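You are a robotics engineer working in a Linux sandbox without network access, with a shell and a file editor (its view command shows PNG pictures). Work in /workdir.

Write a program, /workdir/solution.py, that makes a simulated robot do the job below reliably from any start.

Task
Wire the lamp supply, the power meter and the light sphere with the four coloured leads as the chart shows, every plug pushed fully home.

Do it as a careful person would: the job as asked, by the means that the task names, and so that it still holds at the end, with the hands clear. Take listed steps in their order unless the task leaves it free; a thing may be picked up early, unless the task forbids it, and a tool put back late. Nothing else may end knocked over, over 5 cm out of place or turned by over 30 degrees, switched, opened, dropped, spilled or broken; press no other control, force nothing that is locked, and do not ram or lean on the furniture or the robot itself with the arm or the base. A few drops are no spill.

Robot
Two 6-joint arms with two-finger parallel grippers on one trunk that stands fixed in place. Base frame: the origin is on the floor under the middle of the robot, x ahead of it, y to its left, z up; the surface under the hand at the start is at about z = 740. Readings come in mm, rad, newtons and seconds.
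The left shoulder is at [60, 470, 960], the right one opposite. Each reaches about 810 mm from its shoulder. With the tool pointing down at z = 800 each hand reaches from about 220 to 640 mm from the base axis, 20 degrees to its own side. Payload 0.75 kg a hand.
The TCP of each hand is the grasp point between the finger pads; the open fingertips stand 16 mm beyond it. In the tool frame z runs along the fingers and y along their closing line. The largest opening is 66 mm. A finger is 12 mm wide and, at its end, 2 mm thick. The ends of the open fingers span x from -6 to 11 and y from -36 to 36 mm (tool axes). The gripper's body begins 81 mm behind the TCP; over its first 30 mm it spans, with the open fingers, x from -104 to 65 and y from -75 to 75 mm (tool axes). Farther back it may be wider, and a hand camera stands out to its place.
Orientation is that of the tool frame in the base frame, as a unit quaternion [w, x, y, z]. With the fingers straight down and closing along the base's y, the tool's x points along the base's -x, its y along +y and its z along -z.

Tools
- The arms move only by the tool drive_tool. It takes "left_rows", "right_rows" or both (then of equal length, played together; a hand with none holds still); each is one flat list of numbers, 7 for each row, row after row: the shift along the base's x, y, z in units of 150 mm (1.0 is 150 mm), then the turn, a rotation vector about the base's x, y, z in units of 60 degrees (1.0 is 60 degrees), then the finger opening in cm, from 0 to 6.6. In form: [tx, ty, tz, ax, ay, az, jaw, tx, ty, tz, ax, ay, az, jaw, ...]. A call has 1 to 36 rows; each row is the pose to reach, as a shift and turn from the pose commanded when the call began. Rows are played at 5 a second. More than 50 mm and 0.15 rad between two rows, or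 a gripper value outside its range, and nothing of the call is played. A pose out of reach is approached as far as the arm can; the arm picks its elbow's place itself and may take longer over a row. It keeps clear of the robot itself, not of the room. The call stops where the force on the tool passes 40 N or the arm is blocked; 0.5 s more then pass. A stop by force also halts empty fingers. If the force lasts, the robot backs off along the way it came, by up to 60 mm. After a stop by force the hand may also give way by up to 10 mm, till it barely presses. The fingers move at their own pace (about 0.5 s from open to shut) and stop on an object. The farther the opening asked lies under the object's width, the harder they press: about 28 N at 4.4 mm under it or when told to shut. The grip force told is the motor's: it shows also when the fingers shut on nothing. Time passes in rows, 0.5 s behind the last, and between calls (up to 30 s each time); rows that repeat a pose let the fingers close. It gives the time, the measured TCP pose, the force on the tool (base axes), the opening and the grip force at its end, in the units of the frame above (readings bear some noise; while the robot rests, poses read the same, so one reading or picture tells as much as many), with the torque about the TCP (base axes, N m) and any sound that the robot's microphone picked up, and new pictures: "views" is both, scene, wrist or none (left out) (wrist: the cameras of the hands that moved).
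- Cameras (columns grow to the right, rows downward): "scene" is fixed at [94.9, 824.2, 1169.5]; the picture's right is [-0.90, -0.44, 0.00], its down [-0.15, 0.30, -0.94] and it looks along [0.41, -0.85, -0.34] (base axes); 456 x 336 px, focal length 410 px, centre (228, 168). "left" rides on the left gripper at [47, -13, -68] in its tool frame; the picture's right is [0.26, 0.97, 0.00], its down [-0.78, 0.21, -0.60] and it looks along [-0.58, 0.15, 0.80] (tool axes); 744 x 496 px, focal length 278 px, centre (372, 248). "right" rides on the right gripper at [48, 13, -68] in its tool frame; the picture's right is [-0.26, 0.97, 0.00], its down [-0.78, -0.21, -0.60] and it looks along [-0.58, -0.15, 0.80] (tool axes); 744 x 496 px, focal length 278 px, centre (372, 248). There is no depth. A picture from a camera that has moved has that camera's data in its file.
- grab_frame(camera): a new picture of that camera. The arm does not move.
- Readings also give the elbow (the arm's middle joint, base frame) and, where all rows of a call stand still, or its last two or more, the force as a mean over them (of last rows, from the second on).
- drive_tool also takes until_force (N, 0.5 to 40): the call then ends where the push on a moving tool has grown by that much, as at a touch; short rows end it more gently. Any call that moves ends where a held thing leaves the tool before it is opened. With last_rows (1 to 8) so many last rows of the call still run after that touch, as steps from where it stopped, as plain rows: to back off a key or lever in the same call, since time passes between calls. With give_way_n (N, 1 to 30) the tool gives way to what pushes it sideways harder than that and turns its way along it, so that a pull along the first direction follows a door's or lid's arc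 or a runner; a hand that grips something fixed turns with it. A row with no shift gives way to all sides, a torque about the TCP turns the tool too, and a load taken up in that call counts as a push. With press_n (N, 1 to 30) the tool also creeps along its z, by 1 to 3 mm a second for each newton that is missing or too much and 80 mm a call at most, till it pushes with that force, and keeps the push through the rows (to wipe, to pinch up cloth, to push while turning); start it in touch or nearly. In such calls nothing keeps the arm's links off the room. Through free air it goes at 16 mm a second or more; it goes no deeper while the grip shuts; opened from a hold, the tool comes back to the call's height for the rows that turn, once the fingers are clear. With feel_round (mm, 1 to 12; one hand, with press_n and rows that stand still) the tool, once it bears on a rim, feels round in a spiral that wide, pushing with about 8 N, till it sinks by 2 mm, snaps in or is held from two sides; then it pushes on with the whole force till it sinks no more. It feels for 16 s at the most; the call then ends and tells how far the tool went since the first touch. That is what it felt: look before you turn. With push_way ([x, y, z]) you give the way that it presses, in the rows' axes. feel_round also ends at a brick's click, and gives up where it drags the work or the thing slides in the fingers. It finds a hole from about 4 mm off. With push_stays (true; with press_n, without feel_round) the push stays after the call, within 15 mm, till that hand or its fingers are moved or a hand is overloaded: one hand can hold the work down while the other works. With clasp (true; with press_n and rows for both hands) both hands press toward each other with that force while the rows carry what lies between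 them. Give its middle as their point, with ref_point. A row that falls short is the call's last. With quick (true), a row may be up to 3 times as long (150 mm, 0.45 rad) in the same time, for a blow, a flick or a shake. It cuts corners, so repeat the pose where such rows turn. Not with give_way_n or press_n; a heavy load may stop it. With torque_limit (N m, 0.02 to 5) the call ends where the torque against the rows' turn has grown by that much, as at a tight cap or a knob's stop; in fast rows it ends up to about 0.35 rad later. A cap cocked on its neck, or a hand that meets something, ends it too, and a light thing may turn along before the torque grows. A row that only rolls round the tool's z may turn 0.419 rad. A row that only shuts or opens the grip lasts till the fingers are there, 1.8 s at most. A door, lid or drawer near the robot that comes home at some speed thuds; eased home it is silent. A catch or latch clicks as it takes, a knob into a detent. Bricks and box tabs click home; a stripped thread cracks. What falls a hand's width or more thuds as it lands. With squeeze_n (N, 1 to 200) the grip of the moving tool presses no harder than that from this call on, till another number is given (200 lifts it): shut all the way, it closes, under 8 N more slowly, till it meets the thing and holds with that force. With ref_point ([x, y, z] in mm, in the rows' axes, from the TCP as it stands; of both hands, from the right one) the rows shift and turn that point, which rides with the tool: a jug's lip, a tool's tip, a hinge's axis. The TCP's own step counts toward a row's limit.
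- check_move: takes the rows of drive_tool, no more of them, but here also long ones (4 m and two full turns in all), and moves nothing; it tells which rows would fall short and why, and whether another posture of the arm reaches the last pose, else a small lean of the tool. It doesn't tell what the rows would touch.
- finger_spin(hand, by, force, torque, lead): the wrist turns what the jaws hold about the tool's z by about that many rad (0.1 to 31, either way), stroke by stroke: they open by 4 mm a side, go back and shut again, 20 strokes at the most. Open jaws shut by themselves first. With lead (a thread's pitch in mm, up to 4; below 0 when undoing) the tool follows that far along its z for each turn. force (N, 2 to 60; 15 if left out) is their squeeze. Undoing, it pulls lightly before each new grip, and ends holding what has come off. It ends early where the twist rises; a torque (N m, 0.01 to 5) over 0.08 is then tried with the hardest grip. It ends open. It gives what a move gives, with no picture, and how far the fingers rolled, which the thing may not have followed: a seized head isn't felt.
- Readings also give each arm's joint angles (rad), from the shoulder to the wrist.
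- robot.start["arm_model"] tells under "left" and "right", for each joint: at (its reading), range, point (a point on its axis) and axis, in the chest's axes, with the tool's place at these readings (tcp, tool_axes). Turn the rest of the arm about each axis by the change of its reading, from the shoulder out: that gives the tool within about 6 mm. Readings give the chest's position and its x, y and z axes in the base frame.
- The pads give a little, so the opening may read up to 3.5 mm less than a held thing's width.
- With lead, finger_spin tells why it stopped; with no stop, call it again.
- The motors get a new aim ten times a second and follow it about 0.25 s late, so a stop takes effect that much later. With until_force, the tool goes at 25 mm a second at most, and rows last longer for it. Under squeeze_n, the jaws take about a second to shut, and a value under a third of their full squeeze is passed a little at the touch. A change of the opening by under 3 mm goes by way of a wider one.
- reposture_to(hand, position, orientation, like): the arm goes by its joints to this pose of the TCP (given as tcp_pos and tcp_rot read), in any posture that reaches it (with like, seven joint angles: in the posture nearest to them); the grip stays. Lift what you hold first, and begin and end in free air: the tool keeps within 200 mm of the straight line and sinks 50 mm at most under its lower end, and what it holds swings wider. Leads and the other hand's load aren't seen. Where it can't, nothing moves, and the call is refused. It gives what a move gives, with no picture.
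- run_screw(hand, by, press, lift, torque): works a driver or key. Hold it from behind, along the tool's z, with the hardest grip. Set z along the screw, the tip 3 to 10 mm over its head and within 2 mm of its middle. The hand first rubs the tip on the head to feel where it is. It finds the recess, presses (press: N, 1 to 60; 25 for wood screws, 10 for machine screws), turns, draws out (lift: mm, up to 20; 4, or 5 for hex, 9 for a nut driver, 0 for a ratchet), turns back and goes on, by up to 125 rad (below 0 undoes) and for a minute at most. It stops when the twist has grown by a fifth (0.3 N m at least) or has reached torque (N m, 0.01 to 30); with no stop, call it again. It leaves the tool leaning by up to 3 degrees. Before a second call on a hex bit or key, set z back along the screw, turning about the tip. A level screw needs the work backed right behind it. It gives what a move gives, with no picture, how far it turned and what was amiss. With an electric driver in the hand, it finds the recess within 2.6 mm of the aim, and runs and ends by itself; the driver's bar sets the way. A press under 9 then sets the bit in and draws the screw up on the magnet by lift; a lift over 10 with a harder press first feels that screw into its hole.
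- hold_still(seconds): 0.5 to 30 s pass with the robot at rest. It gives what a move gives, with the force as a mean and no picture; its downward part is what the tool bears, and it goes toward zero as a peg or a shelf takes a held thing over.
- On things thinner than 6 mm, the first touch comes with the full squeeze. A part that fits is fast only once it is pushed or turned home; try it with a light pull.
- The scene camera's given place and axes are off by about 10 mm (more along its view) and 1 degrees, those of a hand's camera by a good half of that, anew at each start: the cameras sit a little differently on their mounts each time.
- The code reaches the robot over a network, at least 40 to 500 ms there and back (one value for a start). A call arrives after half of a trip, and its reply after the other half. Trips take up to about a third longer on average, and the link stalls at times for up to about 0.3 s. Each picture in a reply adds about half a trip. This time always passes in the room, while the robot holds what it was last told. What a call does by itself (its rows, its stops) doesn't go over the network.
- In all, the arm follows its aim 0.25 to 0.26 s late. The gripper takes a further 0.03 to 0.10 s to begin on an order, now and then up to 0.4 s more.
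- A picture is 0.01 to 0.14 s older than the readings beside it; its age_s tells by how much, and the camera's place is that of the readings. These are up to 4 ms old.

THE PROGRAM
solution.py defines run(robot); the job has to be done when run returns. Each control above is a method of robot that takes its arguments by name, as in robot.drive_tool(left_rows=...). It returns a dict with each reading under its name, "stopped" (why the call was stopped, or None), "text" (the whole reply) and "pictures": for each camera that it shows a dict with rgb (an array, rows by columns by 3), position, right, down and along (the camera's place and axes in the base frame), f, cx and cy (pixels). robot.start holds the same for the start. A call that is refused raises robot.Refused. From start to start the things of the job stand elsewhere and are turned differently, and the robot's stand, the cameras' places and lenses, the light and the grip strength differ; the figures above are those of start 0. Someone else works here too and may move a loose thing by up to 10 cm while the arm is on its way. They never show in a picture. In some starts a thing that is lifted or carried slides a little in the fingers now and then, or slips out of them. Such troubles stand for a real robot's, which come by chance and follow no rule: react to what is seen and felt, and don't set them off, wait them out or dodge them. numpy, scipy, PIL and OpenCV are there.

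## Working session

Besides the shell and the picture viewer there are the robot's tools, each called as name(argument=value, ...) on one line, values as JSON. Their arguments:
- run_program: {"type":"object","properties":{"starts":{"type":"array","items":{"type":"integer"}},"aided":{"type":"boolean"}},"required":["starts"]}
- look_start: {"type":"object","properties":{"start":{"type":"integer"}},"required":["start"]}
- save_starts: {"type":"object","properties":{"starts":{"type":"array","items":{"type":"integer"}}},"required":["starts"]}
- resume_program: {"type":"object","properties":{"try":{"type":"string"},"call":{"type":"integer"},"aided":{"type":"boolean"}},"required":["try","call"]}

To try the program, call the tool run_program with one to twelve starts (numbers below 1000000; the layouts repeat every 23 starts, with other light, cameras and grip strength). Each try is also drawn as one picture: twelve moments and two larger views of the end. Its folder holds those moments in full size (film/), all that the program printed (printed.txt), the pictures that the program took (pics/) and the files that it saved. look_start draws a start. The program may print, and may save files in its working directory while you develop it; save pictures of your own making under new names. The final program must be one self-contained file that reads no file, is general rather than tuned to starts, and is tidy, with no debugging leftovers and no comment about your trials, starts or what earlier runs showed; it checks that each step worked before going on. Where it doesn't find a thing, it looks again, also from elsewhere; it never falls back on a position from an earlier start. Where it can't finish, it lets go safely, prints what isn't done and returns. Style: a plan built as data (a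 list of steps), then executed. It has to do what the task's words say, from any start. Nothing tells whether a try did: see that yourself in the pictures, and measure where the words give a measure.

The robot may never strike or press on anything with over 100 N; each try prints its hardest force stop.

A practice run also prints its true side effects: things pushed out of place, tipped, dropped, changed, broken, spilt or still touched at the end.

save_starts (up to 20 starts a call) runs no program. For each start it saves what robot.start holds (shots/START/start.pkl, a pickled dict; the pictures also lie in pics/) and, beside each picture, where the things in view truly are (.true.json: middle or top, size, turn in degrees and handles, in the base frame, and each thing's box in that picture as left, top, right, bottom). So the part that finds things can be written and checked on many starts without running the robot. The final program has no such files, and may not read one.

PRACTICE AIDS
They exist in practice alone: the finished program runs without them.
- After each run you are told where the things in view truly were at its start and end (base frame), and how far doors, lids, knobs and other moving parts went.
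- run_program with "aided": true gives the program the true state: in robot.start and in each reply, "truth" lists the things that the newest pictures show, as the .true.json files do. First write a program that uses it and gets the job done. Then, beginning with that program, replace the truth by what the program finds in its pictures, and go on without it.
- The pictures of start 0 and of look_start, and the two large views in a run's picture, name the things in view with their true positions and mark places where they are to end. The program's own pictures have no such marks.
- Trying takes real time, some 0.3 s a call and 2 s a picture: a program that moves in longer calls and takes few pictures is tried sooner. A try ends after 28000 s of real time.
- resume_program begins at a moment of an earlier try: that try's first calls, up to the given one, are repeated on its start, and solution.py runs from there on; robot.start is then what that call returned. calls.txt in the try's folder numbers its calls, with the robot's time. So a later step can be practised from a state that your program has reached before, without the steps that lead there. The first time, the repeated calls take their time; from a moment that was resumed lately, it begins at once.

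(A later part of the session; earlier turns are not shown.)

```bash
cd /workdir && cat src/d_arm.py src/e_planning.py
```

```text
# ---------------------------------------------------------------- arms

def read_tool(reply, hand):
    w, x, y, z = reply[hand + "_tcp_rot"]
    return frame(reply[hand + "_tcp_pos"], Rotation.from_quat([x, y, z, w]).as_matrix())


def read_camera(picture):
    axes = np.transpose([picture["right"], picture["down"], picture["along"]])
    return frame(picture["position"], Rotation.from_matrix(axes).as_matrix())


def tool_pose(position, yaw=0.0, tilt=0.0, roll=0.0):
    """The tool with its fingers tilted forward from straight down."""
    return frame(position, turned(yaw, tilt, roll) @ FINGERS_DOWN)


HAND_POINTS = np.array([*itertools.product((-104, -60, -20, 20, 65), (-75, -37, 0, 37, 75), (-81, -111)),
                        *itertools.product((-55, 0, 55), (-55, 0, 55), (-150, -200, -250)),
                        *itertools.product((35, 62), (-28, 28), (-62,))], float)


def hand_clearance(tool, opening, boxes=CASES):
    """How far the hand, but for its fingertips, stays from the table, the sphere and the boxes."""
    fingers = np.concatenate(finger_solids(opening))
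    points = carry(tool, np.r_[HAND_POINTS, fingers[fingers[:, 2] < 0]])
    outside = np.maximum(boxes[:, 0] - points[:, None], points[:, None] - boxes[:, 1]).max(2)
    return min(outside.min(), points[:, 2].min(), np.linalg.norm(points - SPHERE_CENTRE, axis=1).min() - SPHERE_RADIUS)


class Arm:
    """One arm, moved in true poses of the bench frame.

    Each joint trails its command by its friction, so each is commanded that much ahead of where it is to be.
    """
    FRICTION = np.array([0.003, 0.014, 0.0105, 0.002, 0.005, 0.002])
    STICKING = np.array([0.007, 0.020, 0.015, 0.010, 0.010, 0.012])
    STIFFNESS = np.array([80, 220, 300, 70, 150, 60]) * 1000.0

    def __init__(self, robot, hand):
        self.robot, self.hand = robot, hand
        self.side = 1 if hand == "left" else -1
        self.chain = Chain(robot.start, hand)
        self.told_mount = inverse(read_tool(robot.start, hand)) @ read_camera(robot.start["pictures"][hand])
        self.calibration = Calibration(self.chain, self.told_mount)
        self.jaw = OPEN
        self.read(robot.start)
        self.aim = self.angles.copy()
        self.parked = False

    def read(self, reply):
        self.reply = reply
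        self.angles = self.chain.sharpen(reply[self.hand + "_joint angles"], read_tool(reply, self.hand))
        self.opening = reply[self.hand + "_grip_width"]
        self.force = np.array(reply.get(self.hand + "_mean force", reply[self.hand + "_force"]))

    @property
    def tool(self):
        return self.calibration.tool(self.angles)

    def look(self):
        """A picture from where the hand is."""
        picture = self.robot.grab_frame(camera=self.hand)["pictures"][self.hand]
        pose = read_camera(picture) @ inverse(self.told_mount)
        view = View(picture, self.chain.sharpen(self.reply[self.hand + "_joint angles"], pose), self.opening)
        self.calibration.place(view)
        return view

    def room(self, tool):
        """How far the joints stay from their ends in this pose (rad); below 0 if it is out of reach."""
        angles = self.calibration.angles(tool, self.chain.rest, margin=0.0)
        return -1.0 if angles is None else np.abs(angles[:, None] - self.chain.limits).min()

    def within_reach(self, tool):
        """This pose, drawn toward the arm's own side until it is easy to reach and clear of everything."""
        home = carry(self.calibration.base(), [290, 300 * self.side, 0])
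        for share in np.arange(0, 1, 0.06):
            pose = shifted(tool, (home - tool[:3, 3]) * [share, share, 0])
            if self.room(pose) > 0.06 and hand_clearance(pose, OPEN) > 20:
                return pose
        raise Trouble(f"the {self.hand} hand cannot get near {np.round(tool[:3, 3])}")

    def gaze(self, point, distance, tilt=15.0, yaw=0.0):
        """A pose from which the camera sees a point below the fingers."""
        tool = tool_pose((0, 0, 0), yaw, tilt)
        sight = self.calibration.mount[:3, 3] + distance * unit(np.array([-0.27, 0.07 * self.side, 1]))
        return self.within_reach(shifted(tool, point - carry(tool, sight)))

    def path(self, poses, pace=35.0, start=None):
        """Joint angles along straight lines through the poses, slowing at the end."""
        angles = self.angles if start is None else start
        poses = [self.calibration.tool(angles)] + list(poses)
        steps = np.array([difference(a, b) for a, b in zip(poses, poses[1:])])
        rows = np.maximum(np.linalg.norm(steps[:, :3], axis=1) / pace,
                          np.linalg.norm(steps[:, 3:], axis=1) / min(0.11, pace / 150))
        marks = np.r_[0, np.cumsum(rows + 1e-6)]
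        speeds = np.r_[0.5, np.ones(int(marks[-1])), 0.5, 0.2]
        track = []
        for at in np.interp(np.cumsum(speeds) / speeds.sum() * marks[-1], marks, np.arange(len(marks))):
            leg = min(int(at), len(steps) - 1)
            angles = self.solve(blend(poses[leg], poses[leg + 1], at - leg), angles)
            track.append(angles)
        return track

    def solve(self, tool, near):
        angles = self.calibration.angles(tool, near, margin=-0.02)
        if angles is None:
            raise Trouble(f"the {self.hand} hand cannot reach {np.round(tool[:3, 3])}")
        return angles

    def move(self, *poses, pace=35.0, jaw=None):
        self.follow(self.path(poses, pace), jaw)
        self.aim = self.angles + np.clip(self.aim - self.angles, -self.STICKING, self.STICKING)
        if self.reply["stopped"]:
            raise Trouble(f"the {self.hand} hand was stopped on its way")

    def follow(self, track, jaw=None, loads=0.0):
        ahead, aims = np.clip(self.aim - self.angles, -self.FRICTION, self.FRICTION), []
        for before, angles in zip([self.angles] + track, track):
            ahead = np.clip(ahead + 20 * (angles - before), -self.FRICTION, self.FRICTION)
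            aims.append(angles + ahead)
        self.command(np.array(aims) + loads, jaw)

    def stroke(self, tool, run_up, jaw=None):
        """Draw back and come up to a pose, always in the same rhythm, so that friction acts the same each time."""
        shares = (0.6, 1, 1, 0.85, 0.6, 0.35, 0.15, 0.04, 0, 0)
        self.follow([self.solve(shifted(tool, -share * np.array(run_up)), self.angles) for share in shares], jaw)

    def push(self, tool, travel, force, point):
        """Go on along x from a pose and bear along x, at a point of the tool, with a growing force.

        The joints are not equally soft, so each is commanded ahead by its own share of the load.
        """
        pose, jacobian = self.chain.jacobian(self.angles)
        way = self.calibration.base()[0, :3]
        load = jacobian.T @ np.r_[way, np.cross(pose[:3, :3] @ point, way)] / self.STIFFNESS
        shares = np.r_[np.linspace(0, 1, 3 + int(travel / 2))[1:], 1, 1]
        track = [self.solve(shifted(tool, (share * travel, 0, 0)), self.angles) for share in shares]
        self.follow(track, loads=np.outer(np.interp(shares, (0, 1), force), load))

    def relax(self):
        self.command([(self.aim + self.angles) / 2, self.angles, self.angles])

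    def grip(self, jaw):
        self.command([self.aim, self.aim], jaw)

    def command(self, aims, jaw=None):
        """Play joint aims as rows of the drive tool."""
        self.jaw, self.parked = self.jaw if jaw is None else jaw, False
        origin = last = self.chain.forward(self.aim)
        rows = []
        for count, aim in enumerate(np.clip(aims, *(self.chain.limits + [0.01, -0.01]).T), 1):
            goal = self.chain.forward(aim)
            step = difference(last, goal)
            parts = 1 + int(max(np.linalg.norm(step[:3]) / 48, np.linalg.norm(step[3:]) / 0.14))
            for part in range(1, parts + 1):
                pose = blend(last, goal, part / parts)
                rows += [*(pose[:3, 3] - origin[:3, 3]) / 150,
                         *rot_vector(pose[:3, :3] @ origin[:3, :3].T) / np.radians(60), self.jaw / 10]
            last, self.aim = goal, aim
            if len(rows) >= 7 * 30 or count == len(aims):
                self.read(self.robot.drive_tool(**{self.hand + "_rows": [float(value) for value in rows]}))
                if self.reply["stopped"] or any("out of reach" in key for key in self.reply):
                    self.aim = self.angles.copy()
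                    return
                origin, rows = goal, []


# ---------------------------------------------------------------- planning

GRASP_OPENING = 26.0
CARRY_HEIGHT = 72.0


@dataclass
class Grasp:
    """How an arm takes a lying plug: the fingers' tilt along it, their roll about it, and from which end."""
    arm: Arm
    tilt: float
    roll: float = 0.0
    yaw: float = 0.0
    cost: float = 0.0

    def tool(self, plug, along=-3.0):
        """The tool's pose with the fingertips beside the plug's body, down to its underside."""
        axes = turned(0, self.tilt) @ FINGERS_DOWN
        tips = frame(-np.array([(axes @ [3.4, 0, 12])[0], 0, (axes @ [8.3, 0, 16])[2] + BODY_HALF[2]]), axes)
        rise = 0.4 * GRASP_OPENING * np.sin(np.radians(abs(self.roll)))
        return plug @ frame((along, 0, rise), turned(self.yaw, 0, self.roll)) @ tips

    def above(self, plug):
        return shifted(self.tool(plug), level(plug)[:3, :3] @ turned(self.yaw) @ [-18, 0, 30])


def pose_cost(arm, tools, boxes):
    """What speaks against these poses: joints near their ends and little room round the hand."""
    clearance = min(hand_clearance(tool, GRASP_OPENING, boxes) for tool in tools)
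    room = min(arm.room(tool) for tool in tools) if clearance > 4 else -1
    return np.inf if room < 0.04 else max(0, 0.2 - room) * 12 + max(0, 14 - clearance) / 8


def tilt_cost(tilt):
    return abs(tilt - 23) / 12


def best_grasp(arm, tilt, plug, boxes, yaw=0.0):
    best = Grasp(arm, tilt, cost=np.inf)
    for roll in (0, -10, 10, -20, 20, -28, 28):
        grasp = Grasp(arm, tilt, roll, yaw, (roll / 14) ** 2)
        if grasp.cost < best.cost:
            grasp.cost += pose_cost(arm, (grasp.tool(plug), grasp.above(plug)), boxes)
            best = min(best, grasp, key=lambda option: option.cost)
    return best


def best_roll(arm, held, socket):
    """The cost and the roll about the pin with which an arm best puts a plug, held like this, into a socket."""
    best = (np.inf, 0.0)
    for roll in -arm.side * np.array([0, 8, 16, 24, 32]):
        if (roll / 22) ** 2 < best[0]:
            tools = [plug_in(socket, depth, roll) @ inverse(held) for depth in (-25, PIN_LENGTH + 3)]
            best = min(best, ((roll / 22) ** 2 + pose_cost(arm, tools, CASES), roll))
    across = abs(carry(arm.calibration.base(), arm.chain.points[0])[1] - SOCKET_Y[socket])
    return best[0] + max(0, across - 400) / 60, best[1]


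def direct_grasp(arms, plug, socket, boxes):
    """The best grasp with which a plug can go straight into a socket, or None."""
    best = None
    for arm, tilt in itertools.product(arms, (23, 29, 35, 41, 15)):
        cost = tilt_cost(tilt) + best_roll(arm, inverse(Grasp(arm, tilt).tool(np.eye(4))), socket)[0]
        if cost < (best.cost if best else 6):
            grasp = best_grasp(arm, tilt, plug, boxes)
            grasp.cost += cost
            best = grasp if grasp.cost < (best.cost if best else 6) else best
    return best


def cable_course(plug, other):
    """Roughly where the cable between two plugs runs, seen from above."""
    ends = [carry(pose, (RELIEF_END, 0, 0))[:2] for pose in (plug, other)]
    t = np.linspace(0, 1, 33)[:, None]
    for bulge in range(240, -1, -10):
        course = ((1 - t) ** 2 * ((1 + 2 * t) * ends[0] - 3 * t * bulge * plug[:2, 0])
                  + t ** 2 * ((3 - 2 * t) * ends[1] - 3 * (1 - t) * bulge * other[:2, 0]))
        if np.linalg.norm(np.diff(course, axis=0), axis=1).sum() <= CABLE_LENGTH:
            break
    return np.r_[[plug[:2, 3]], course, [other[:2, 3]]]


def nearness(plug, points, within):
    return max(0.0, 1 - np.linalg.norm(points - plug[:2, 3], axis=1).min() / within)


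def in_front_of(socket):
    return np.array([(x, SOCKET_Y[socket]) for x in range(-120, 0, 10)])


def other_end(socket):
    return sum(LEAD_SOCKETS[SOCKET_COLOUR[socket]]) - socket


def best_order(lying, seated):
    """The order of the sockets in which the leads get least in each other's way. lying is {socket: its plug}."""
    @functools.cache
    def course(colour, done):
        ends = [plug_in(k, PIN_LENGTH) if k in done else lying.get(k) for k in LEAD_SOCKETS[colour]]
        return np.full((1, 2), np.inf) if any(end is None for end in ends) else cable_course(*ends)

    def step_cost(socket, done):
        plug, partner = lying[socket], other_end(socket)
        cost = sum(3 * nearness(plug, in_front_of(k), 45) for k in done)
        cost += sum(2 * nearness(plug, course(colour, done & frozenset(sockets)), 35)
                    for colour, sockets in LEAD_SOCKETS.items() if socket not in sockets)
        if partner in lying and partner not in done:
            span = (lying[partner][1, 3] - SOCKET_Y[socket]) * np.sign(socket - partner)
            cost += max(0, span - 220) / 60 + min(3, max(0, 70 - span) / 30)
        return cost

    @functools.cache
    def rest(done, last):
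        options = []
        for socket in set(lying) - done:
            cost, order = rest(done | {socket}, socket)
            detour = 0 if last is None else abs(SOCKET_Y[socket] - SOCKET_Y[last]) / 2000
            options.append((cost + step_cost(socket, done) + detour, [socket] + order))
        return min(options, default=(0, []))

    return rest(frozenset(seated), None)[1]
```

```bash
cd /workdir && cat src/f_job.py src/g_main.py; cat devhead.py build.sh vv.py
```

```text
# ---------------------------------------------------------------- the job

# Places to look from, for the left hand (mirrored for the right): x, y, z, yaw, tilt.
FIRST_LOOKS = [(-175, 110, 155, 0, 45), (-200, 60, 140, -10, 50), (-170, 200, 160, -15, 48), (-210, 160, 130, 10, 50)]
FURTHER_LOOKS = [(-150, 90, 120, -15, 25), (-130, 220, 110, 15, 30), (-160, 170, 190, 0, 0), (-190, 310, 220, 0, 0),
                 (-190, 40, 220, -10, 0)]
SURE = 0.62
HOME = PIN_LENGTH - 1.5
RUN_UP = (18, 0, 0)


def spiral(count):
    """Where to aim, beside the middle of a socket, after so many well aimed misses."""
    return 0.6 * np.sqrt(max(count - 1, 0)) * np.array([0, np.sin(2.4 * count), np.cos(2.4 * count)])


@dataclass
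class Sighting:
    """A plug that was seen lying on the table."""
    pose: np.ndarray
    trust: float


class Job:
    def __init__(self, robot):
        self.arms = {hand: Arm(robot, hand) for hand in HANDS}
        self.ready = []
        self.lying = {colour: [] for colour in WIRING}
        self.depths = {}

    # ------------------------------------------------------------ moving about

    def boxes(self):
        """The instruments and the plugs in their sockets."""
        plugs = [socket_point(socket) + [(-45, -9, -9), (0, 9, 9)] for socket in self.depths]
        return np.array([*CASES, *plugs])

    def travel(self, arm, tool, jaw=OPEN):
        """Take an empty hand to a pose, over the leads and away from the instruments; the other arm makes room."""
        for other in self.arms.values():
            if other is not arm:
                self.park(other.hand)
        arm.move(*self.way_round(arm, tool), tool, jaw=jaw)

    def way_round(self, arm, tool):
        if apart(arm.tool, tool) < 30:
            return []
        raised = [shifted(pose, np.array([-0.4, 0, 1]) * max(0, 90 - pose[2, 3])) for pose in (arm.tool, tool)]
        middle = [arm.within_reach(blend(*raised, share)) for share in (0.25, 0.5, 0.75)]
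        return [pose if arm.room(pose) > 0.03 else arm.within_reach(pose) for pose in (raised[0], *middle, raised[1])]

    def park(self, hand):
        arm = self.arms[hand]
        if not arm.parked:
            tool = arm.calibration.base() @ tool_pose((290, 400 * arm.side, 1000), 0, 10)
            arm.move(*self.way_round(arm, tool), tool, pace=45, jaw=OPEN)
            arm.parked = True

    # ------------------------------------------------------------ looking

    def calibrate(self, hand):
        """Find the row of sockets, and from it how this arm and its camera truly stand."""
        arm, views = self.arms[hand], []
        calibration = arm.calibration
        calibration.restart(self.ready[0].calibration.values[:2] if self.ready else None)

        def look(x, y, z, yaw, tilt):
            self.travel(arm, arm.within_reach(tool_pose((x, y * arm.side, z), yaw * arm.side, tilt)))
            views.append(arm.look())
            if len(views) in (1, 4):
                calibration.mount = fit_mount(views, arm.told_mount)
            calibration.place(views[-1])
            return views[-1], find_rings(views[-1])

        for place in FIRST_LOOKS:
            named = name_rings(*look(*place))
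            if named:
                break
        else:
            raise Trouble(f"the {hand} camera does not find the row of sockets")
        misfit = calibration.add(views[-1], named)
        for place in FURTHER_LOOKS:
            named = match_rings(*look(*place), 25)
            misfit = calibration.add(views[-1], named) if named else misfit
        if misfit > 1.2 or len(calibration.sightings) < 4:
            raise Trouble(f"the {hand} camera's pictures of the sockets do not agree")
        self.ready.append(arm)
        for view in views:
            calibration.place(view)
            self.observe(view)

    def missing(self, colour):
        return sum(socket not in self.depths for socket in LEAD_SOCKETS[colour])

    def known(self, colour):
        """The plugs of a lead that are known to lie on the table, from left to right."""
        best = sorted(self.lying[colour], key=lambda seen: -seen.trust)[:self.missing(colour)]
        return sorted((seen.pose for seen in best if seen.trust > SURE), key=lambda pose: -pose[1, 3])

    def observe(self, view):
        """Bring what is known of the lying plugs up to date. Gives what the picture shows: {colour: [pose]}."""
        masks, sight, shown = colour_masks(view.rgb), table_in_sight(view, self.boxes()), {}
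        for colour in filter(self.missing, WIRING):
            found = [Sighting(pose, match) for match, pose in find_plugs(view, colour, masks[colour], sight)]
            for old in self.lying[colour]:
                same = [new for new in found if apart(new.pose, old.pose) < 14]
                body = view.project(carry(old.pose, [(x, 0, 3) for x in range(-20, 13, 4)]))
                gone = sample(sight, body).min() > 0.99 and sample(masks[colour], body).mean() < 0.3
                if same and same[0].pose[:3, 0] @ old.pose[:3, 0] > 0.9:
                    same[0].trust = max(same[0].trust, old.trust)
                elif not gone and not (same and same[0].trust > min(SURE, old.trust)):
                    found = [new for new in found if all(new is not twin for twin in same)] + [old]
            fresh = [seen for seen in found if all(seen is not old for old in self.lying[colour])]
            self.lying[colour], shown[colour] = found, [seen.pose for seen in fresh if seen.trust > SURE]
        return shown

    def doubt(self, colour):
        for seen in self.lying[colour]:
            seen.trust = min(seen.trust, SURE)

    def look_at(self, point, distance, tilt=15.0, yaw=0.0):
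        """A picture of a point, by the arm at work if that is near enough."""
        def handicap(arm):
            return -arm.side * carry(inverse(arm.calibration.base()), point)[1] + 160 * arm.parked

        arm = min(self.ready, key=handicap)
        self.travel(arm, arm.gaze(point, distance, tilt, yaw))
        return arm.look()

    def search(self, colour, count):
        """Look until so many loose plugs of a lead are known: first where they may be, then all over the table."""
        hints = sorted(self.lying[colour], key=lambda seen: -seen.trust)[:3]
        middle = SOCKET_Y[LEAD_SOCKETS[colour]].mean()
        across = sorted(range(-420, 421, 140), key=lambda y: (y * middle < 0, abs(y - middle)))
        looks = [(seen.pose[:3, 3], 230, 10, 0) for seen in hints]
        looks += [((x, y, 0), 260, tilt, 0) for y in across for x, tilt in ((-90, 15), (-210, -10))]
        looks += [(seen.pose[:3, 3], 190, 20, yaw) for seen in hints for yaw in (-35, 35)]
        for point, distance, tilt, yaw in looks:
            if len(self.known(colour)) >= count:
                break
            self.observe(self.look_at(np.array(point, float), distance, tilt, yaw))
        return self.known(colour)

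    def plug_for(self, socket):
        """The lying plug that belongs in a socket: of two, the left one goes to the left."""
        colour = SOCKET_COLOUR[socket]
        plugs = self.search(colour, self.missing(colour))
        if not plugs:
            raise Trouble(f"no loose {colour} plug is to be seen")
        return plugs[0 if socket < other_end(socket) else -1]

    # ------------------------------------------------------------ taking and laying down

    def take(self, colour, plug, grasp):
        """Pick a plug up. Gives its pose in the tool frame."""
        arm = grasp.arm
        for _ in range(4):
            if pose_cost(arm, [grasp.tool(level(plug))], self.boxes()) == np.inf:
                raise Trouble(f"the {colour} plug needs another grasp")
            self.travel(arm, grasp.above(level(plug)), jaw=40)
            view = arm.look()
            shown = [pose for pose in self.observe(view)[colour] if apart(pose, plug) < 40]
            if not shown:
                self.doubt(colour)
                raise Trouble(f"the {colour} plug is not where it was")
            before, plug = plug, min(shown, key=lambda pose: apart(pose, plug))
            if apart(before, plug) < 10 and before[:3, 0] @ plug[:3, 0] > 0.98:
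                break
        along = free_spot(view, colour, plug)
        goal = shifted(grasp.tool(level(plug), along), (0, 0, -1.5))
        for _ in range(4):
            arm.stroke(goal, (0, 0, -20), jaw=GRASP_OPENING)
            view = arm.look()
            plug = fit_plug([view], colour, plug, LYING_SPREAD, reaches=(3.0, 2.0, 1.2, 1.0))
            if edge_match(view, colour, plug) < 0.4:
                self.doubt(colour)
                raise Trouble(f"the {colour} plug is not between the fingers")
            miss = grasp.tool(level(plug), along)[:3, 3] - view.tool[:3, 3]
            if np.linalg.norm(miss[:2]) < 4 and miss[2] > -2:
                break
            goal = shifted(goal, np.minimum(miss, (20, 20, 0)))
        arm.grip(0)
        self.lying[colour] = [seen for seen in self.lying[colour] if apart(seen.pose, plug) > 20]
        self.doubt(colour)
        self.lying[colour].append(Sighting(plug, 0.0))
        if not 10 < arm.opening < 14.5:
            raise Trouble(f"the fingers closed on {arm.opening:.0f} mm, not on the {colour} plug")
        held = between_pads(inverse(arm.tool) @ plug)
        arm.move(shifted(arm.tool, (0, 0, 10)), shifted(grasp.above(level(plug)), (0, 0, 8)), pace=14)
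        return self.check_hold(arm, colour, held)[1]

    def check_hold(self, arm, colour, held):
        """A picture, and the plug's pose in the tool frame as it shows there."""
        view = arm.look()
        plug = find_held_plug(view, colour, view.tool @ held) if arm.opening > 9 else None
        if plug is None:
            raise Trouble(f"the {colour} plug is not in the fingers")
        seen = inverse(view.tool) @ plug
        slid = np.linalg.norm(carry(seen, (PIN_TIP, 0, 0)) - carry(held, (PIN_TIP, 0, 0))) > 1
        return view, seen if slid else blend(held, seen, 0.5)

    def carry_to(self, arm, held, goal):
        """Carry the held plug to a pose, over the other leads and clear of the plugs that are in."""
        def raised(plug):
            return shifted(plug, (min(0, -65 - plug[0, 3]), 0, CARRY_HEIGHT - plug[2, 3]))

        plug = arm.tool @ held
        near = apart(plug, goal) < 30
        arm.move(*[pose @ inverse(held) for pose in ([goal] if near else [raised(plug), raised(goal), goal])], pace=20)

    def lay_down(self, arm, colour, held, goal):
        self.carry_to(arm, held, shifted(goal, (0, 0, 15)))
        arm.move(goal @ inverse(held), pace=6)
        arm.grip(GRASP_OPENING)
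        self.lying[colour].append(Sighting(level(goal), SURE))
        arm.move(shifted(arm.tool, (0, 0, 35)), pace=12)

    def let_go(self):
        """After a mishap: lay down whatever a hand holds, and lift it clear."""
        for arm in self.ready:
            if arm.jaw == 0 and arm.opening > 2:
                tips = carry(arm.tool, (3, 0, 16))
                back = shifted(arm.tool, (min(0, -85 - tips[0]) if tips[2] > 15 else 0, 0, 0))
                arm.move(back, shifted(back, (0, 0, min(0, 5 - tips[2]))), pace=10)
            if arm.jaw == 0:
                arm.grip(GRASP_OPENING)
            if arm.tool[2, 3] < 60:
                arm.move(shifted(arm.tool, (-8, 0, 30)), pace=12)

    def better_place(self, plug, socket):
        """A grasp and a pose on the table that bring a plug within one move of its socket, or at least nearer."""
        colour, boxes = SOCKET_COLOUR[socket], self.boxes()
        ends = {c: [plug_in(k, PIN_LENGTH) for k in LEAD_SOCKETS[c] if k in self.depths] + self.known(c) for c in WIRING}
        taken = [cable_course(*pair) for c, pair in ends.items() if c != colour and len(pair) == 2]
        taken += [in_front_of(k) for k in self.depths]
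        partners = [end for end in ends[colour] if apart(end, plug) > 20]

        def cost(place):
            spans = [apart(place, partner) for partner in partners]
            return (sum(4 * nearness(place, points, 45) for points in taken) + abs(heading(place)) / 40
                    + sum(max(0, span - 230, 70 - span) / 25 for span in spans)
                    + abs(place[1, 3] - SOCKET_Y[socket]) / 150 + abs(place[0, 3] + 90) / 150)

        grasps = [best_grasp(arm, tilt, plug, boxes, yaw) for arm in self.ready for yaw in (0, 180)
                  for tilt in (23, 5, 36, -12)]
        grasps = sorted((grasp for grasp in grasps if grasp.cost < np.inf),
                        key=lambda grasp: grasp.cost + tilt_cost(grasp.tilt) / 3 + grasp.yaw / 200)
        places = sorted((frame((x, SOCKET_Y[socket] + y, BODY_HALF[2]), turned(yaw)) for x in (-70, -105, -140, -175)
                         for y in range(-300, 301, 25) for yaw in (0, -30, 30, -70, 70)), key=cost)
        places = [place for place in places if apart(place, plug) > 40 or place[:3, 0] @ plug[:3, 0] < 0.8]
        fallback = None
        for place in places[:250]:
            able = (grasp for grasp in grasps[:6] if pose_cost(grasp.arm, [grasp.tool(place)], boxes) < 1.6
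                    and grasp.arm.room(shifted(grasp.tool(blend(plug, place, 0.5)), (0, 0, 60))) > 0.03)
            grasp = next(able, None)
            if grasp and direct_grasp(self.ready, place, socket, boxes):
                return grasp, place
            fallback = fallback or (grasp and (grasp, place))
        if not fallback:
            raise Trouble(f"the {colour} plug lies where no hand can take it")
        return fallback

    # ------------------------------------------------------------ plugging in

    def connect(self, socket):
        """Fetch the plug for a socket and push it home."""
        colour = SOCKET_COLOUR[socket]
        for _ in range(4):
            plug = self.plug_for(socket)
            grasp = direct_grasp(self.ready, level(plug), socket, self.boxes())
            if grasp:
                return self.insert(grasp.arm, socket, self.take(colour, plug, grasp))
            grasp, place = self.better_place(level(plug), socket)
            held = self.take(colour, plug, grasp)
            self.lay_down(grasp.arm, colour, held, grasp.tool(place) @ held)
        raise Trouble(f"the {colour} plug does not come within reach of its socket")

    def insert(self, arm, socket, held):
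        colour = SOCKET_COLOUR[socket]
        held = self.enter(arm, socket, held)
        self.depths[socket] = 0.0
        before = 4
        for force in (14, 19):
            arm.push(arm.tool, PIN_LENGTH + 1.5 - min(pin_tip(arm.tool @ held)[0], 15), (before, force),
                     carry(held, (BODY_HALF[0], 0, 0)))
            if "snap" in arm.reply.get("heard", "") or arm.reply["stopped"]:
                break
            held, before = self.check_hold(arm, colour, held)[1], force
        self.release(arm, socket)
        if self.depths.get(socket, 0) < HOME:
            self.push_home(socket)

    def enter(self, arm, socket, held):
        """Bring the pin of the held plug into the mouth of a socket. Gives the plug's pose in the tool frame."""
        colour, hole = SOCKET_COLOUR[socket], socket_point(socket)
        roll = self.roll_for(arm, socket, held)

        def tool_at(depth):
            return shifted(plug_in(socket, depth, roll), hole - socket_point(socket)) @ inverse(held)

        self.carry_to(arm, held, plug_in(socket, -30, roll))
        eye, gap = carry(tool_at(-16), [arm.calibration.mount[:3, 3], carry(held, (14, 0, 17))])
        aside = np.clip(hole - eye + (gap - eye) * eye[0] / (gap - eye)[0], -12, 12)
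        arm.stroke(shifted(tool_at(-16), aside), RUN_UP)
        correction = (shifted(tool_at(-16), aside) - arm.tool)[:3, 3]
        view, held = self.check_hold(arm, colour, held)
        hole = find_hole(view, hole, view.tool @ held, 4.0)
        if hole is None:
            raise Trouble(f"the socket {SOCKETS[socket]} is not to be seen")
        depth, misses = -4.0, 0
        for _ in range(24):
            self.roll_for(arm, socket, held)
            arm.stroke(shifted(tool_at(depth), correction), RUN_UP)
            view, held = self.check_hold(arm, colour, held)
            seen = find_hole(view, hole, view.tool @ held, 2.0)
            hole = hole if seen is None else seen
            tip = pin_tip(view.tool @ held) - hole
            if depth > 0 and np.linalg.norm(tip[1:]) < 2:
                arm.push(arm.tool, 7.5 - min(tip[0], 4), (1, 4), pin_tip(held))
                if pin_tip(arm.tool @ held)[0] > 4.8:
                    return held
                misses += 1
            error = spiral(misses) + [depth, 0, 0] - tip
            if depth < 0:
                correction += error * (1 if np.linalg.norm(error[1:]) > 1.2 else 0.7)
                depth = 3.5 if np.linalg.norm(error[1:]) < 1.2 else depth
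            else:
                correction[1:] += 0.5 * np.clip(error[1:], -2.5, 2.5)
        raise Trouble(f"the {colour} plug does not find the socket {SOCKETS[socket]}")

    def roll_for(self, arm, socket, held):
        cost, roll = best_roll(arm, held, socket)
        pads = carry(inverse(held), (3.4, 0, 12))
        if cost == np.inf or not -15 < pads[0] < 6.5 or pads[2] > 4:
            raise Trouble(f"the {SOCKET_COLOUR[socket]} plug has slid too far in the fingers")
        return roll

    def release(self, arm, socket):
        """Let go of a plug in its socket, and see how deep it sits."""
        arm.relax()
        arm.grip(32)
        arm.move(arm.tool @ frame((0, 0, -35)), pace=12)
        self.judge(arm.look(), socket)

    def judge(self, view, socket):
        plug = find_seated_plug(view, SOCKET_COLOUR[socket], socket)
        for tilt, yaw in ((22, 0), (30, 25), (30, -25)):
            if plug is None:
                view = self.look_at(socket_point(socket) - [20, 0, 0], 150, tilt, yaw)
                plug = find_seated_plug(view, SOCKET_COLOUR[socket], socket)
        if plug is None:
            self.depths.pop(socket, None)
            raise Trouble(f"there is no {SOCKET_COLOUR[socket]} plug in {SOCKETS[socket]}")
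        self.depths[socket] = pin_tip(plug)[0]

    def push_home(self, socket):
        """Take a plug that is partly in by its neck, so that the fingers bear on its shoulder, and push."""
        options = [(arm, inverse(Grasp(arm, tilt).tool(frame((0, 0, 1)), -26))) for arm in self.ready
                   for tilt in (23, 30, 37)]
        arm, held = min(options, key=lambda option: best_roll(*option, socket)[0] + 0.5 * option[0].parked)
        plug = plug_in(socket, min(self.depths[socket], PIN_LENGTH), best_roll(arm, held, socket)[1])
        goal = wanted = plug @ inverse(held)
        self.travel(arm, goal @ frame((0, 0, -35)), jaw=32)
        for _ in range(4):
            arm.stroke(goal, 20 * goal[:3, 2], jaw=GRASP_OPENING)
            miss = (wanted - arm.tool)[:3, 3]
            if np.linalg.norm(miss) < 1.5:
                break
            goal = shifted(goal, miss)
        arm.grip(0)
        arm.push(arm.tool, PIN_LENGTH + 5 - pin_tip(plug)[0], (4, 19), carry(held, (-BODY_HALF[0], 0, 0)))
        self.release(arm, socket)
        if self.depths[socket] < HOME:
            raise Trouble(f"the plug in {SOCKETS[socket]} is not fully home")

    def inspect(self, socket):
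        if socket in self.depths:
            self.judge(self.look_at(socket_point(socket) - [20, 0, 0], 150, 22), socket)


# ---------------------------------------------------------------- the plan

@dataclass
class Step:
    action: str
    target: object
    tries: int = 2

    def __str__(self):
        return f"{self.action} {SOCKETS[self.target] if self.target in SOCKET_COLOUR else self.target}"


PREPARATION = [Step("calibrate", hand) for hand in HANDS]
FINISH = [Step("park", hand) for hand in HANDS]
ROUNDS = 4


def wiring_plan(job):
    """The steps that are still needed, as things stand."""
    lying = {}
    for colour, sockets in LEAD_SOCKETS.items():
        empty = [socket for socket in sockets if socket not in job.depths]
        lying.update(zip(empty, job.search(colour, len(empty))))
    order = best_order(lying, job.depths)
    order += [socket for socket in SOCKET_COLOUR if socket not in order and socket not in job.depths]
    steps = [Step("push_home", socket) for socket, depth in job.depths.items() if depth < HOME]
    steps += [Step("connect", socket, tries=3) for socket in order]
    return steps and steps + [Step("inspect", socket, tries=1) for socket in range(len(SOCKETS))]


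def execute(job, steps):
    for step in steps:
        for _ in range(step.tries):
            try:
                getattr(job, step.action)(step.target)
                print(f"{step}: done")
                break
            except Trouble as trouble:
                print(f"{step}: {trouble}")
                job.let_go()


def run(robot):
    job = Job(robot)
    execute(job, PREPARATION)
    for _ in range(ROUNDS if job.ready else 0):
        execute(job, wiring_plan(job))
    execute(job, FINISH)
    undone = [socket for socket in sorted(SOCKET_COLOUR) if job.depths.get(socket, 0) < HOME]
    for socket in undone:
        print(f"Not done: the {SOCKET_COLOUR[socket]} plug is not home in {SOCKETS[socket]}.")
    if not undone:
        print("All eight plugs are home.")


# ---- dev
import pickle,time,traceback,sys
np.set_printoptions(precision=1,suppress=True,linewidth=200)
VIEWS=[];LIMIT=420
class Enough(Exception): pass
class Spy:
    def __init__(s,r):
        s.r=r;s.start=r.start;s.Refused=r.Refused;s.n=0;s.truth=r.start.get('truth');s.base=set(r.start)|{'taken','truth','left_mean force','right_mean force','stops so far'}
    def __getattr__(s,k):
        def f(**a):
            if s.n>LIMIT: raise Enough()
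            rep=getattr(s.r,k)(**a);s.n+=1
            if rep.get('truth'): s.truth=rep['truth']
            odd={k:rep[k] for k in rep if k not in s.base and 'allow a turn' not in k and 'stopped in' not in k}
            if odd or rep.get('stopped'): print('      !call',s.n,rep.get('stopped') or '',odd)
            return rep
        return f
def ps(p):
    e=Rotation.from_matrix(p[:3,:3]).as_euler('ZYX',degrees=True)
    return f"({p[0,3]:.0f},{p[1,3]:.0f},{p[2,3]:.1f} y{e[0]:.0f} u{-e[1]:.0f} r{e[2]:.0f})"
def wrap(owner,name,after=None,before=None):
    old=owner[name] if isinstance(owner,dict) else getattr(owner,name)
    def new(*a,**k):
        if before: before(*a,**k)
        r=old(*a,**k)
        if after: after(r,*a,**k)
        return r
    owner.__setitem__(name,new) if isinstance(owner,dict) else setattr(owner,name,new)
def callers():
    f=sys._getframe();out=[]
    while f:
        if f.f_code.co_name in Job.__dict__: out.append(f.f_code.co_name)
        f=f.f_back
    return out
def _look(v,a):
    v.id=len(VIEWS)
    VIEWS.append(dict(hand=a.hand,tag='<'.join(callers()[:2]),call=a.robot.n,rgb=cv2.imencode('.png',v.rgb.astype(np.uint8))[1],f=v.focal,angles=v.angles,opening=v.opening,tool=v.tool,mount=a.calibration.mount,truth=a.robot.truth,base=a.calibration.base(),force=a.force))
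wrap(Arm,'look',_look)
def _obs(r,job,v):
    VIEWS[v.id].update(tool=v.tool,mount=inverse(v.tool)@v.camera,plugs=sum(r.values(),[]),seated=dict(job.depths))
    if 'calibrate' not in callers(): print('    see',v.id,VIEWS[v.id]['tag'],' '.join(c+''.join(map(ps,P)) for c,P in r.items() if P))
wrap(Job,'observe',_obs)
wrap(Job,'calibrate',lambda r,job,h:print('  CAL',h,job.arms[h].calibration.values[:3],job.arms[h].calibration.values[3:9]*1000,'mount',job.arms[h].calibration.mount[:3,3],len(job.arms[h].calibration.sightings)))
wrap(Job,'take',None,lambda job,c,p,g:print('  TAKE',c,ps(p),g.arm.hand,'tilt',g.tilt,'roll',g.roll,'yaw',g.yaw,'cost %.1f'%g.cost,'call',g.arm.robot.n))
wrap(Job,'lay_down',None,lambda job,a,c,h,g:print('  LAY',c,ps(g),'call',a.robot.n))
wrap(Job,'enter',None,lambda job,a,k,h:print('  ENTER',k,a.hand,np.array(best_roll(a,h,k)),'grip',a.reply[a.hand+'_grasp_force'],a.opening,'call',a.robot.n))
wrap(Job,'push_home',None,lambda job,k:print('  PUSH_HOME',k))
wrap(Job,'judge',lambda r,job,v,k:print('    depth',k,len(VIEWS)-1,'%.1f'%job.depths[k]))
wrap(globals(),'best_order',lambda r,l,s:print('ORDER',r,{k:ps(p) for k,p in l.items()}))
def _held(r,v,c,e):
    VIEWS[v.id].update(plug=e if r is None else r,colour=c,expected=e)
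    if r is None: print('    held',v.id,'NONE')
    else: print('    held',v.id,'m%.2f'%edge_match(v,c,r),'slip',(difference(e,r)*[1,1,1,57,57,57])[[0,1,2,4]],'pads',carry(inverse(r)@v.tool,(3.4,0,12))[[0,2]],'up %.1f'%np.degrees(r[2,0]),end='\n' if 'enter' not in callers() else ' ')
wrap(globals(),'find_held_plug',_held)
wrap(globals(),'find_hole',lambda r,v,e,p,reach:print('hole',None if r is None else r[1:],'TIP',pin_tip(p)-(e if r is None else r),'F',VIEWS[v.id]['force']))
wrap(globals(),'find_seated_plug',lambda r,v,c,k:VIEWS[v.id].update(colour=c,socket=k,plugs=[] if r is None else [r]))
def _stroke(r,a,t,ru,jaw=None):
    if 'enter' not in callers(): print('    down err',(a.tool-t)[:3,3],'F',a.force)
wrap(Arm,'stroke',_stroke)
wrap(Arm,'push',lambda r,a,t,tr,f,p:print('    push %.1f'%tr,f,'went',(a.tool-t)[:3,3],'F',a.force))
_run=run
def run(robot):
    robot=Spy(robot);t0=time.process_time()
    try: _run(robot)
    except Exception: traceback.print_exc()
    finally:
        print('cpu',round(time.process_time()-t0),'calls',robot.n,'views',len(VIEWS))
        pickle.dump(VIEWS,open('views.pkl','wb'));print(' '*3000)
#!/bin/bash
# build.sh [dev main]: library parts + main -> solution.py ; lib.py for offline use
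cd /workdir
cat src/[a-y]_*.py > lib.py
if [ -n "$1" ]; then cat lib.py "$@" > solution.py; else cat lib.py src/z_*.py > solution.py; fi
python3 -m py_compile solution.py
import pickle,sys
from lib import *
np.set_printoptions(precision=1,suppress=True,linewidth=200)
_c={}
def load(run):
    if run not in _c:
        _c.clear();_c[run]=pickle.load(open(f'runs/{run}/views.pkl','rb'))
    return _c[run]
def mk(d):
    v=View(dict(rgb=cv2.imdecode(d['rgb'],1),f=d['f'],cx=372,cy=248),d['angles'],d['opening']);v.settle(d['tool'],d['mount']);v.d=d;return v
def draw(v,poses=(),sc=1,centre=None,size=None,label='',pts=()):
    im=v.rgb.astype(np.uint8)
    c=np.array([371.5,247.5]) if centre is None else np.array(centre);W,H=size or (int(744*sc),int(496*sc))
    A=np.array([[-sc,0,W/2+sc*c[0]],[0,-sc,H/2+sc*c[1]]]);im=cv2.warpAffine(im,A,(W,H),flags=cv2.INTER_CUBIC)
    dot=lambda u,col:cv2.circle(im,tuple(np.round(A@np.r_[u,1]).astype(int)),1,col,-1)
    for p in poses:
        for u in v.project(carry(p,plug_outline(v,p)[0])): dot(u,(255,255,255) if v.sees(u) else (255,0,255))
        dot(v.project(carry(p,[PIN_TIP,0,0])),(0,255,255))
    for u in pts: dot(u,(255,255,0))
    cv2.putText(im,label,(3,14),0,0.45,(255,255,0),1);return im
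def sheet(ims,cols,out='tmp/m.png'):
    ims=list(ims)
    while len(ims)%cols: ims.append(ims[0]*0)
    cv2.imwrite(out,np.vstack([np.hstack(ims[i:i+cols]) for i in range(0,len(ims),cols)])[...,::-1])
if __name__=='__main__':
    # vv.py run cols scale ids...   scale>1: crop round the fingertips
    D=load(sys.argv[1]);sc=float(sys.argv[3]);ims=[]
    for i in sys.argv[4:]:
        if '_start' in i: D=load(i);continue
        d=D[int(i)];v=mk(d)
        ims.append(draw(v,[d['plug']] if 'plug' in d else d.get('plugs',[]),sc,*((v.project(carry(v.tool,[-2,0,12])),(int(150*sc),int(170*sc))) if sc>1 else (None,None)),label=f"{i} {d['tag']}"))
    sheet(ims,int(sys.argv[2]))
```

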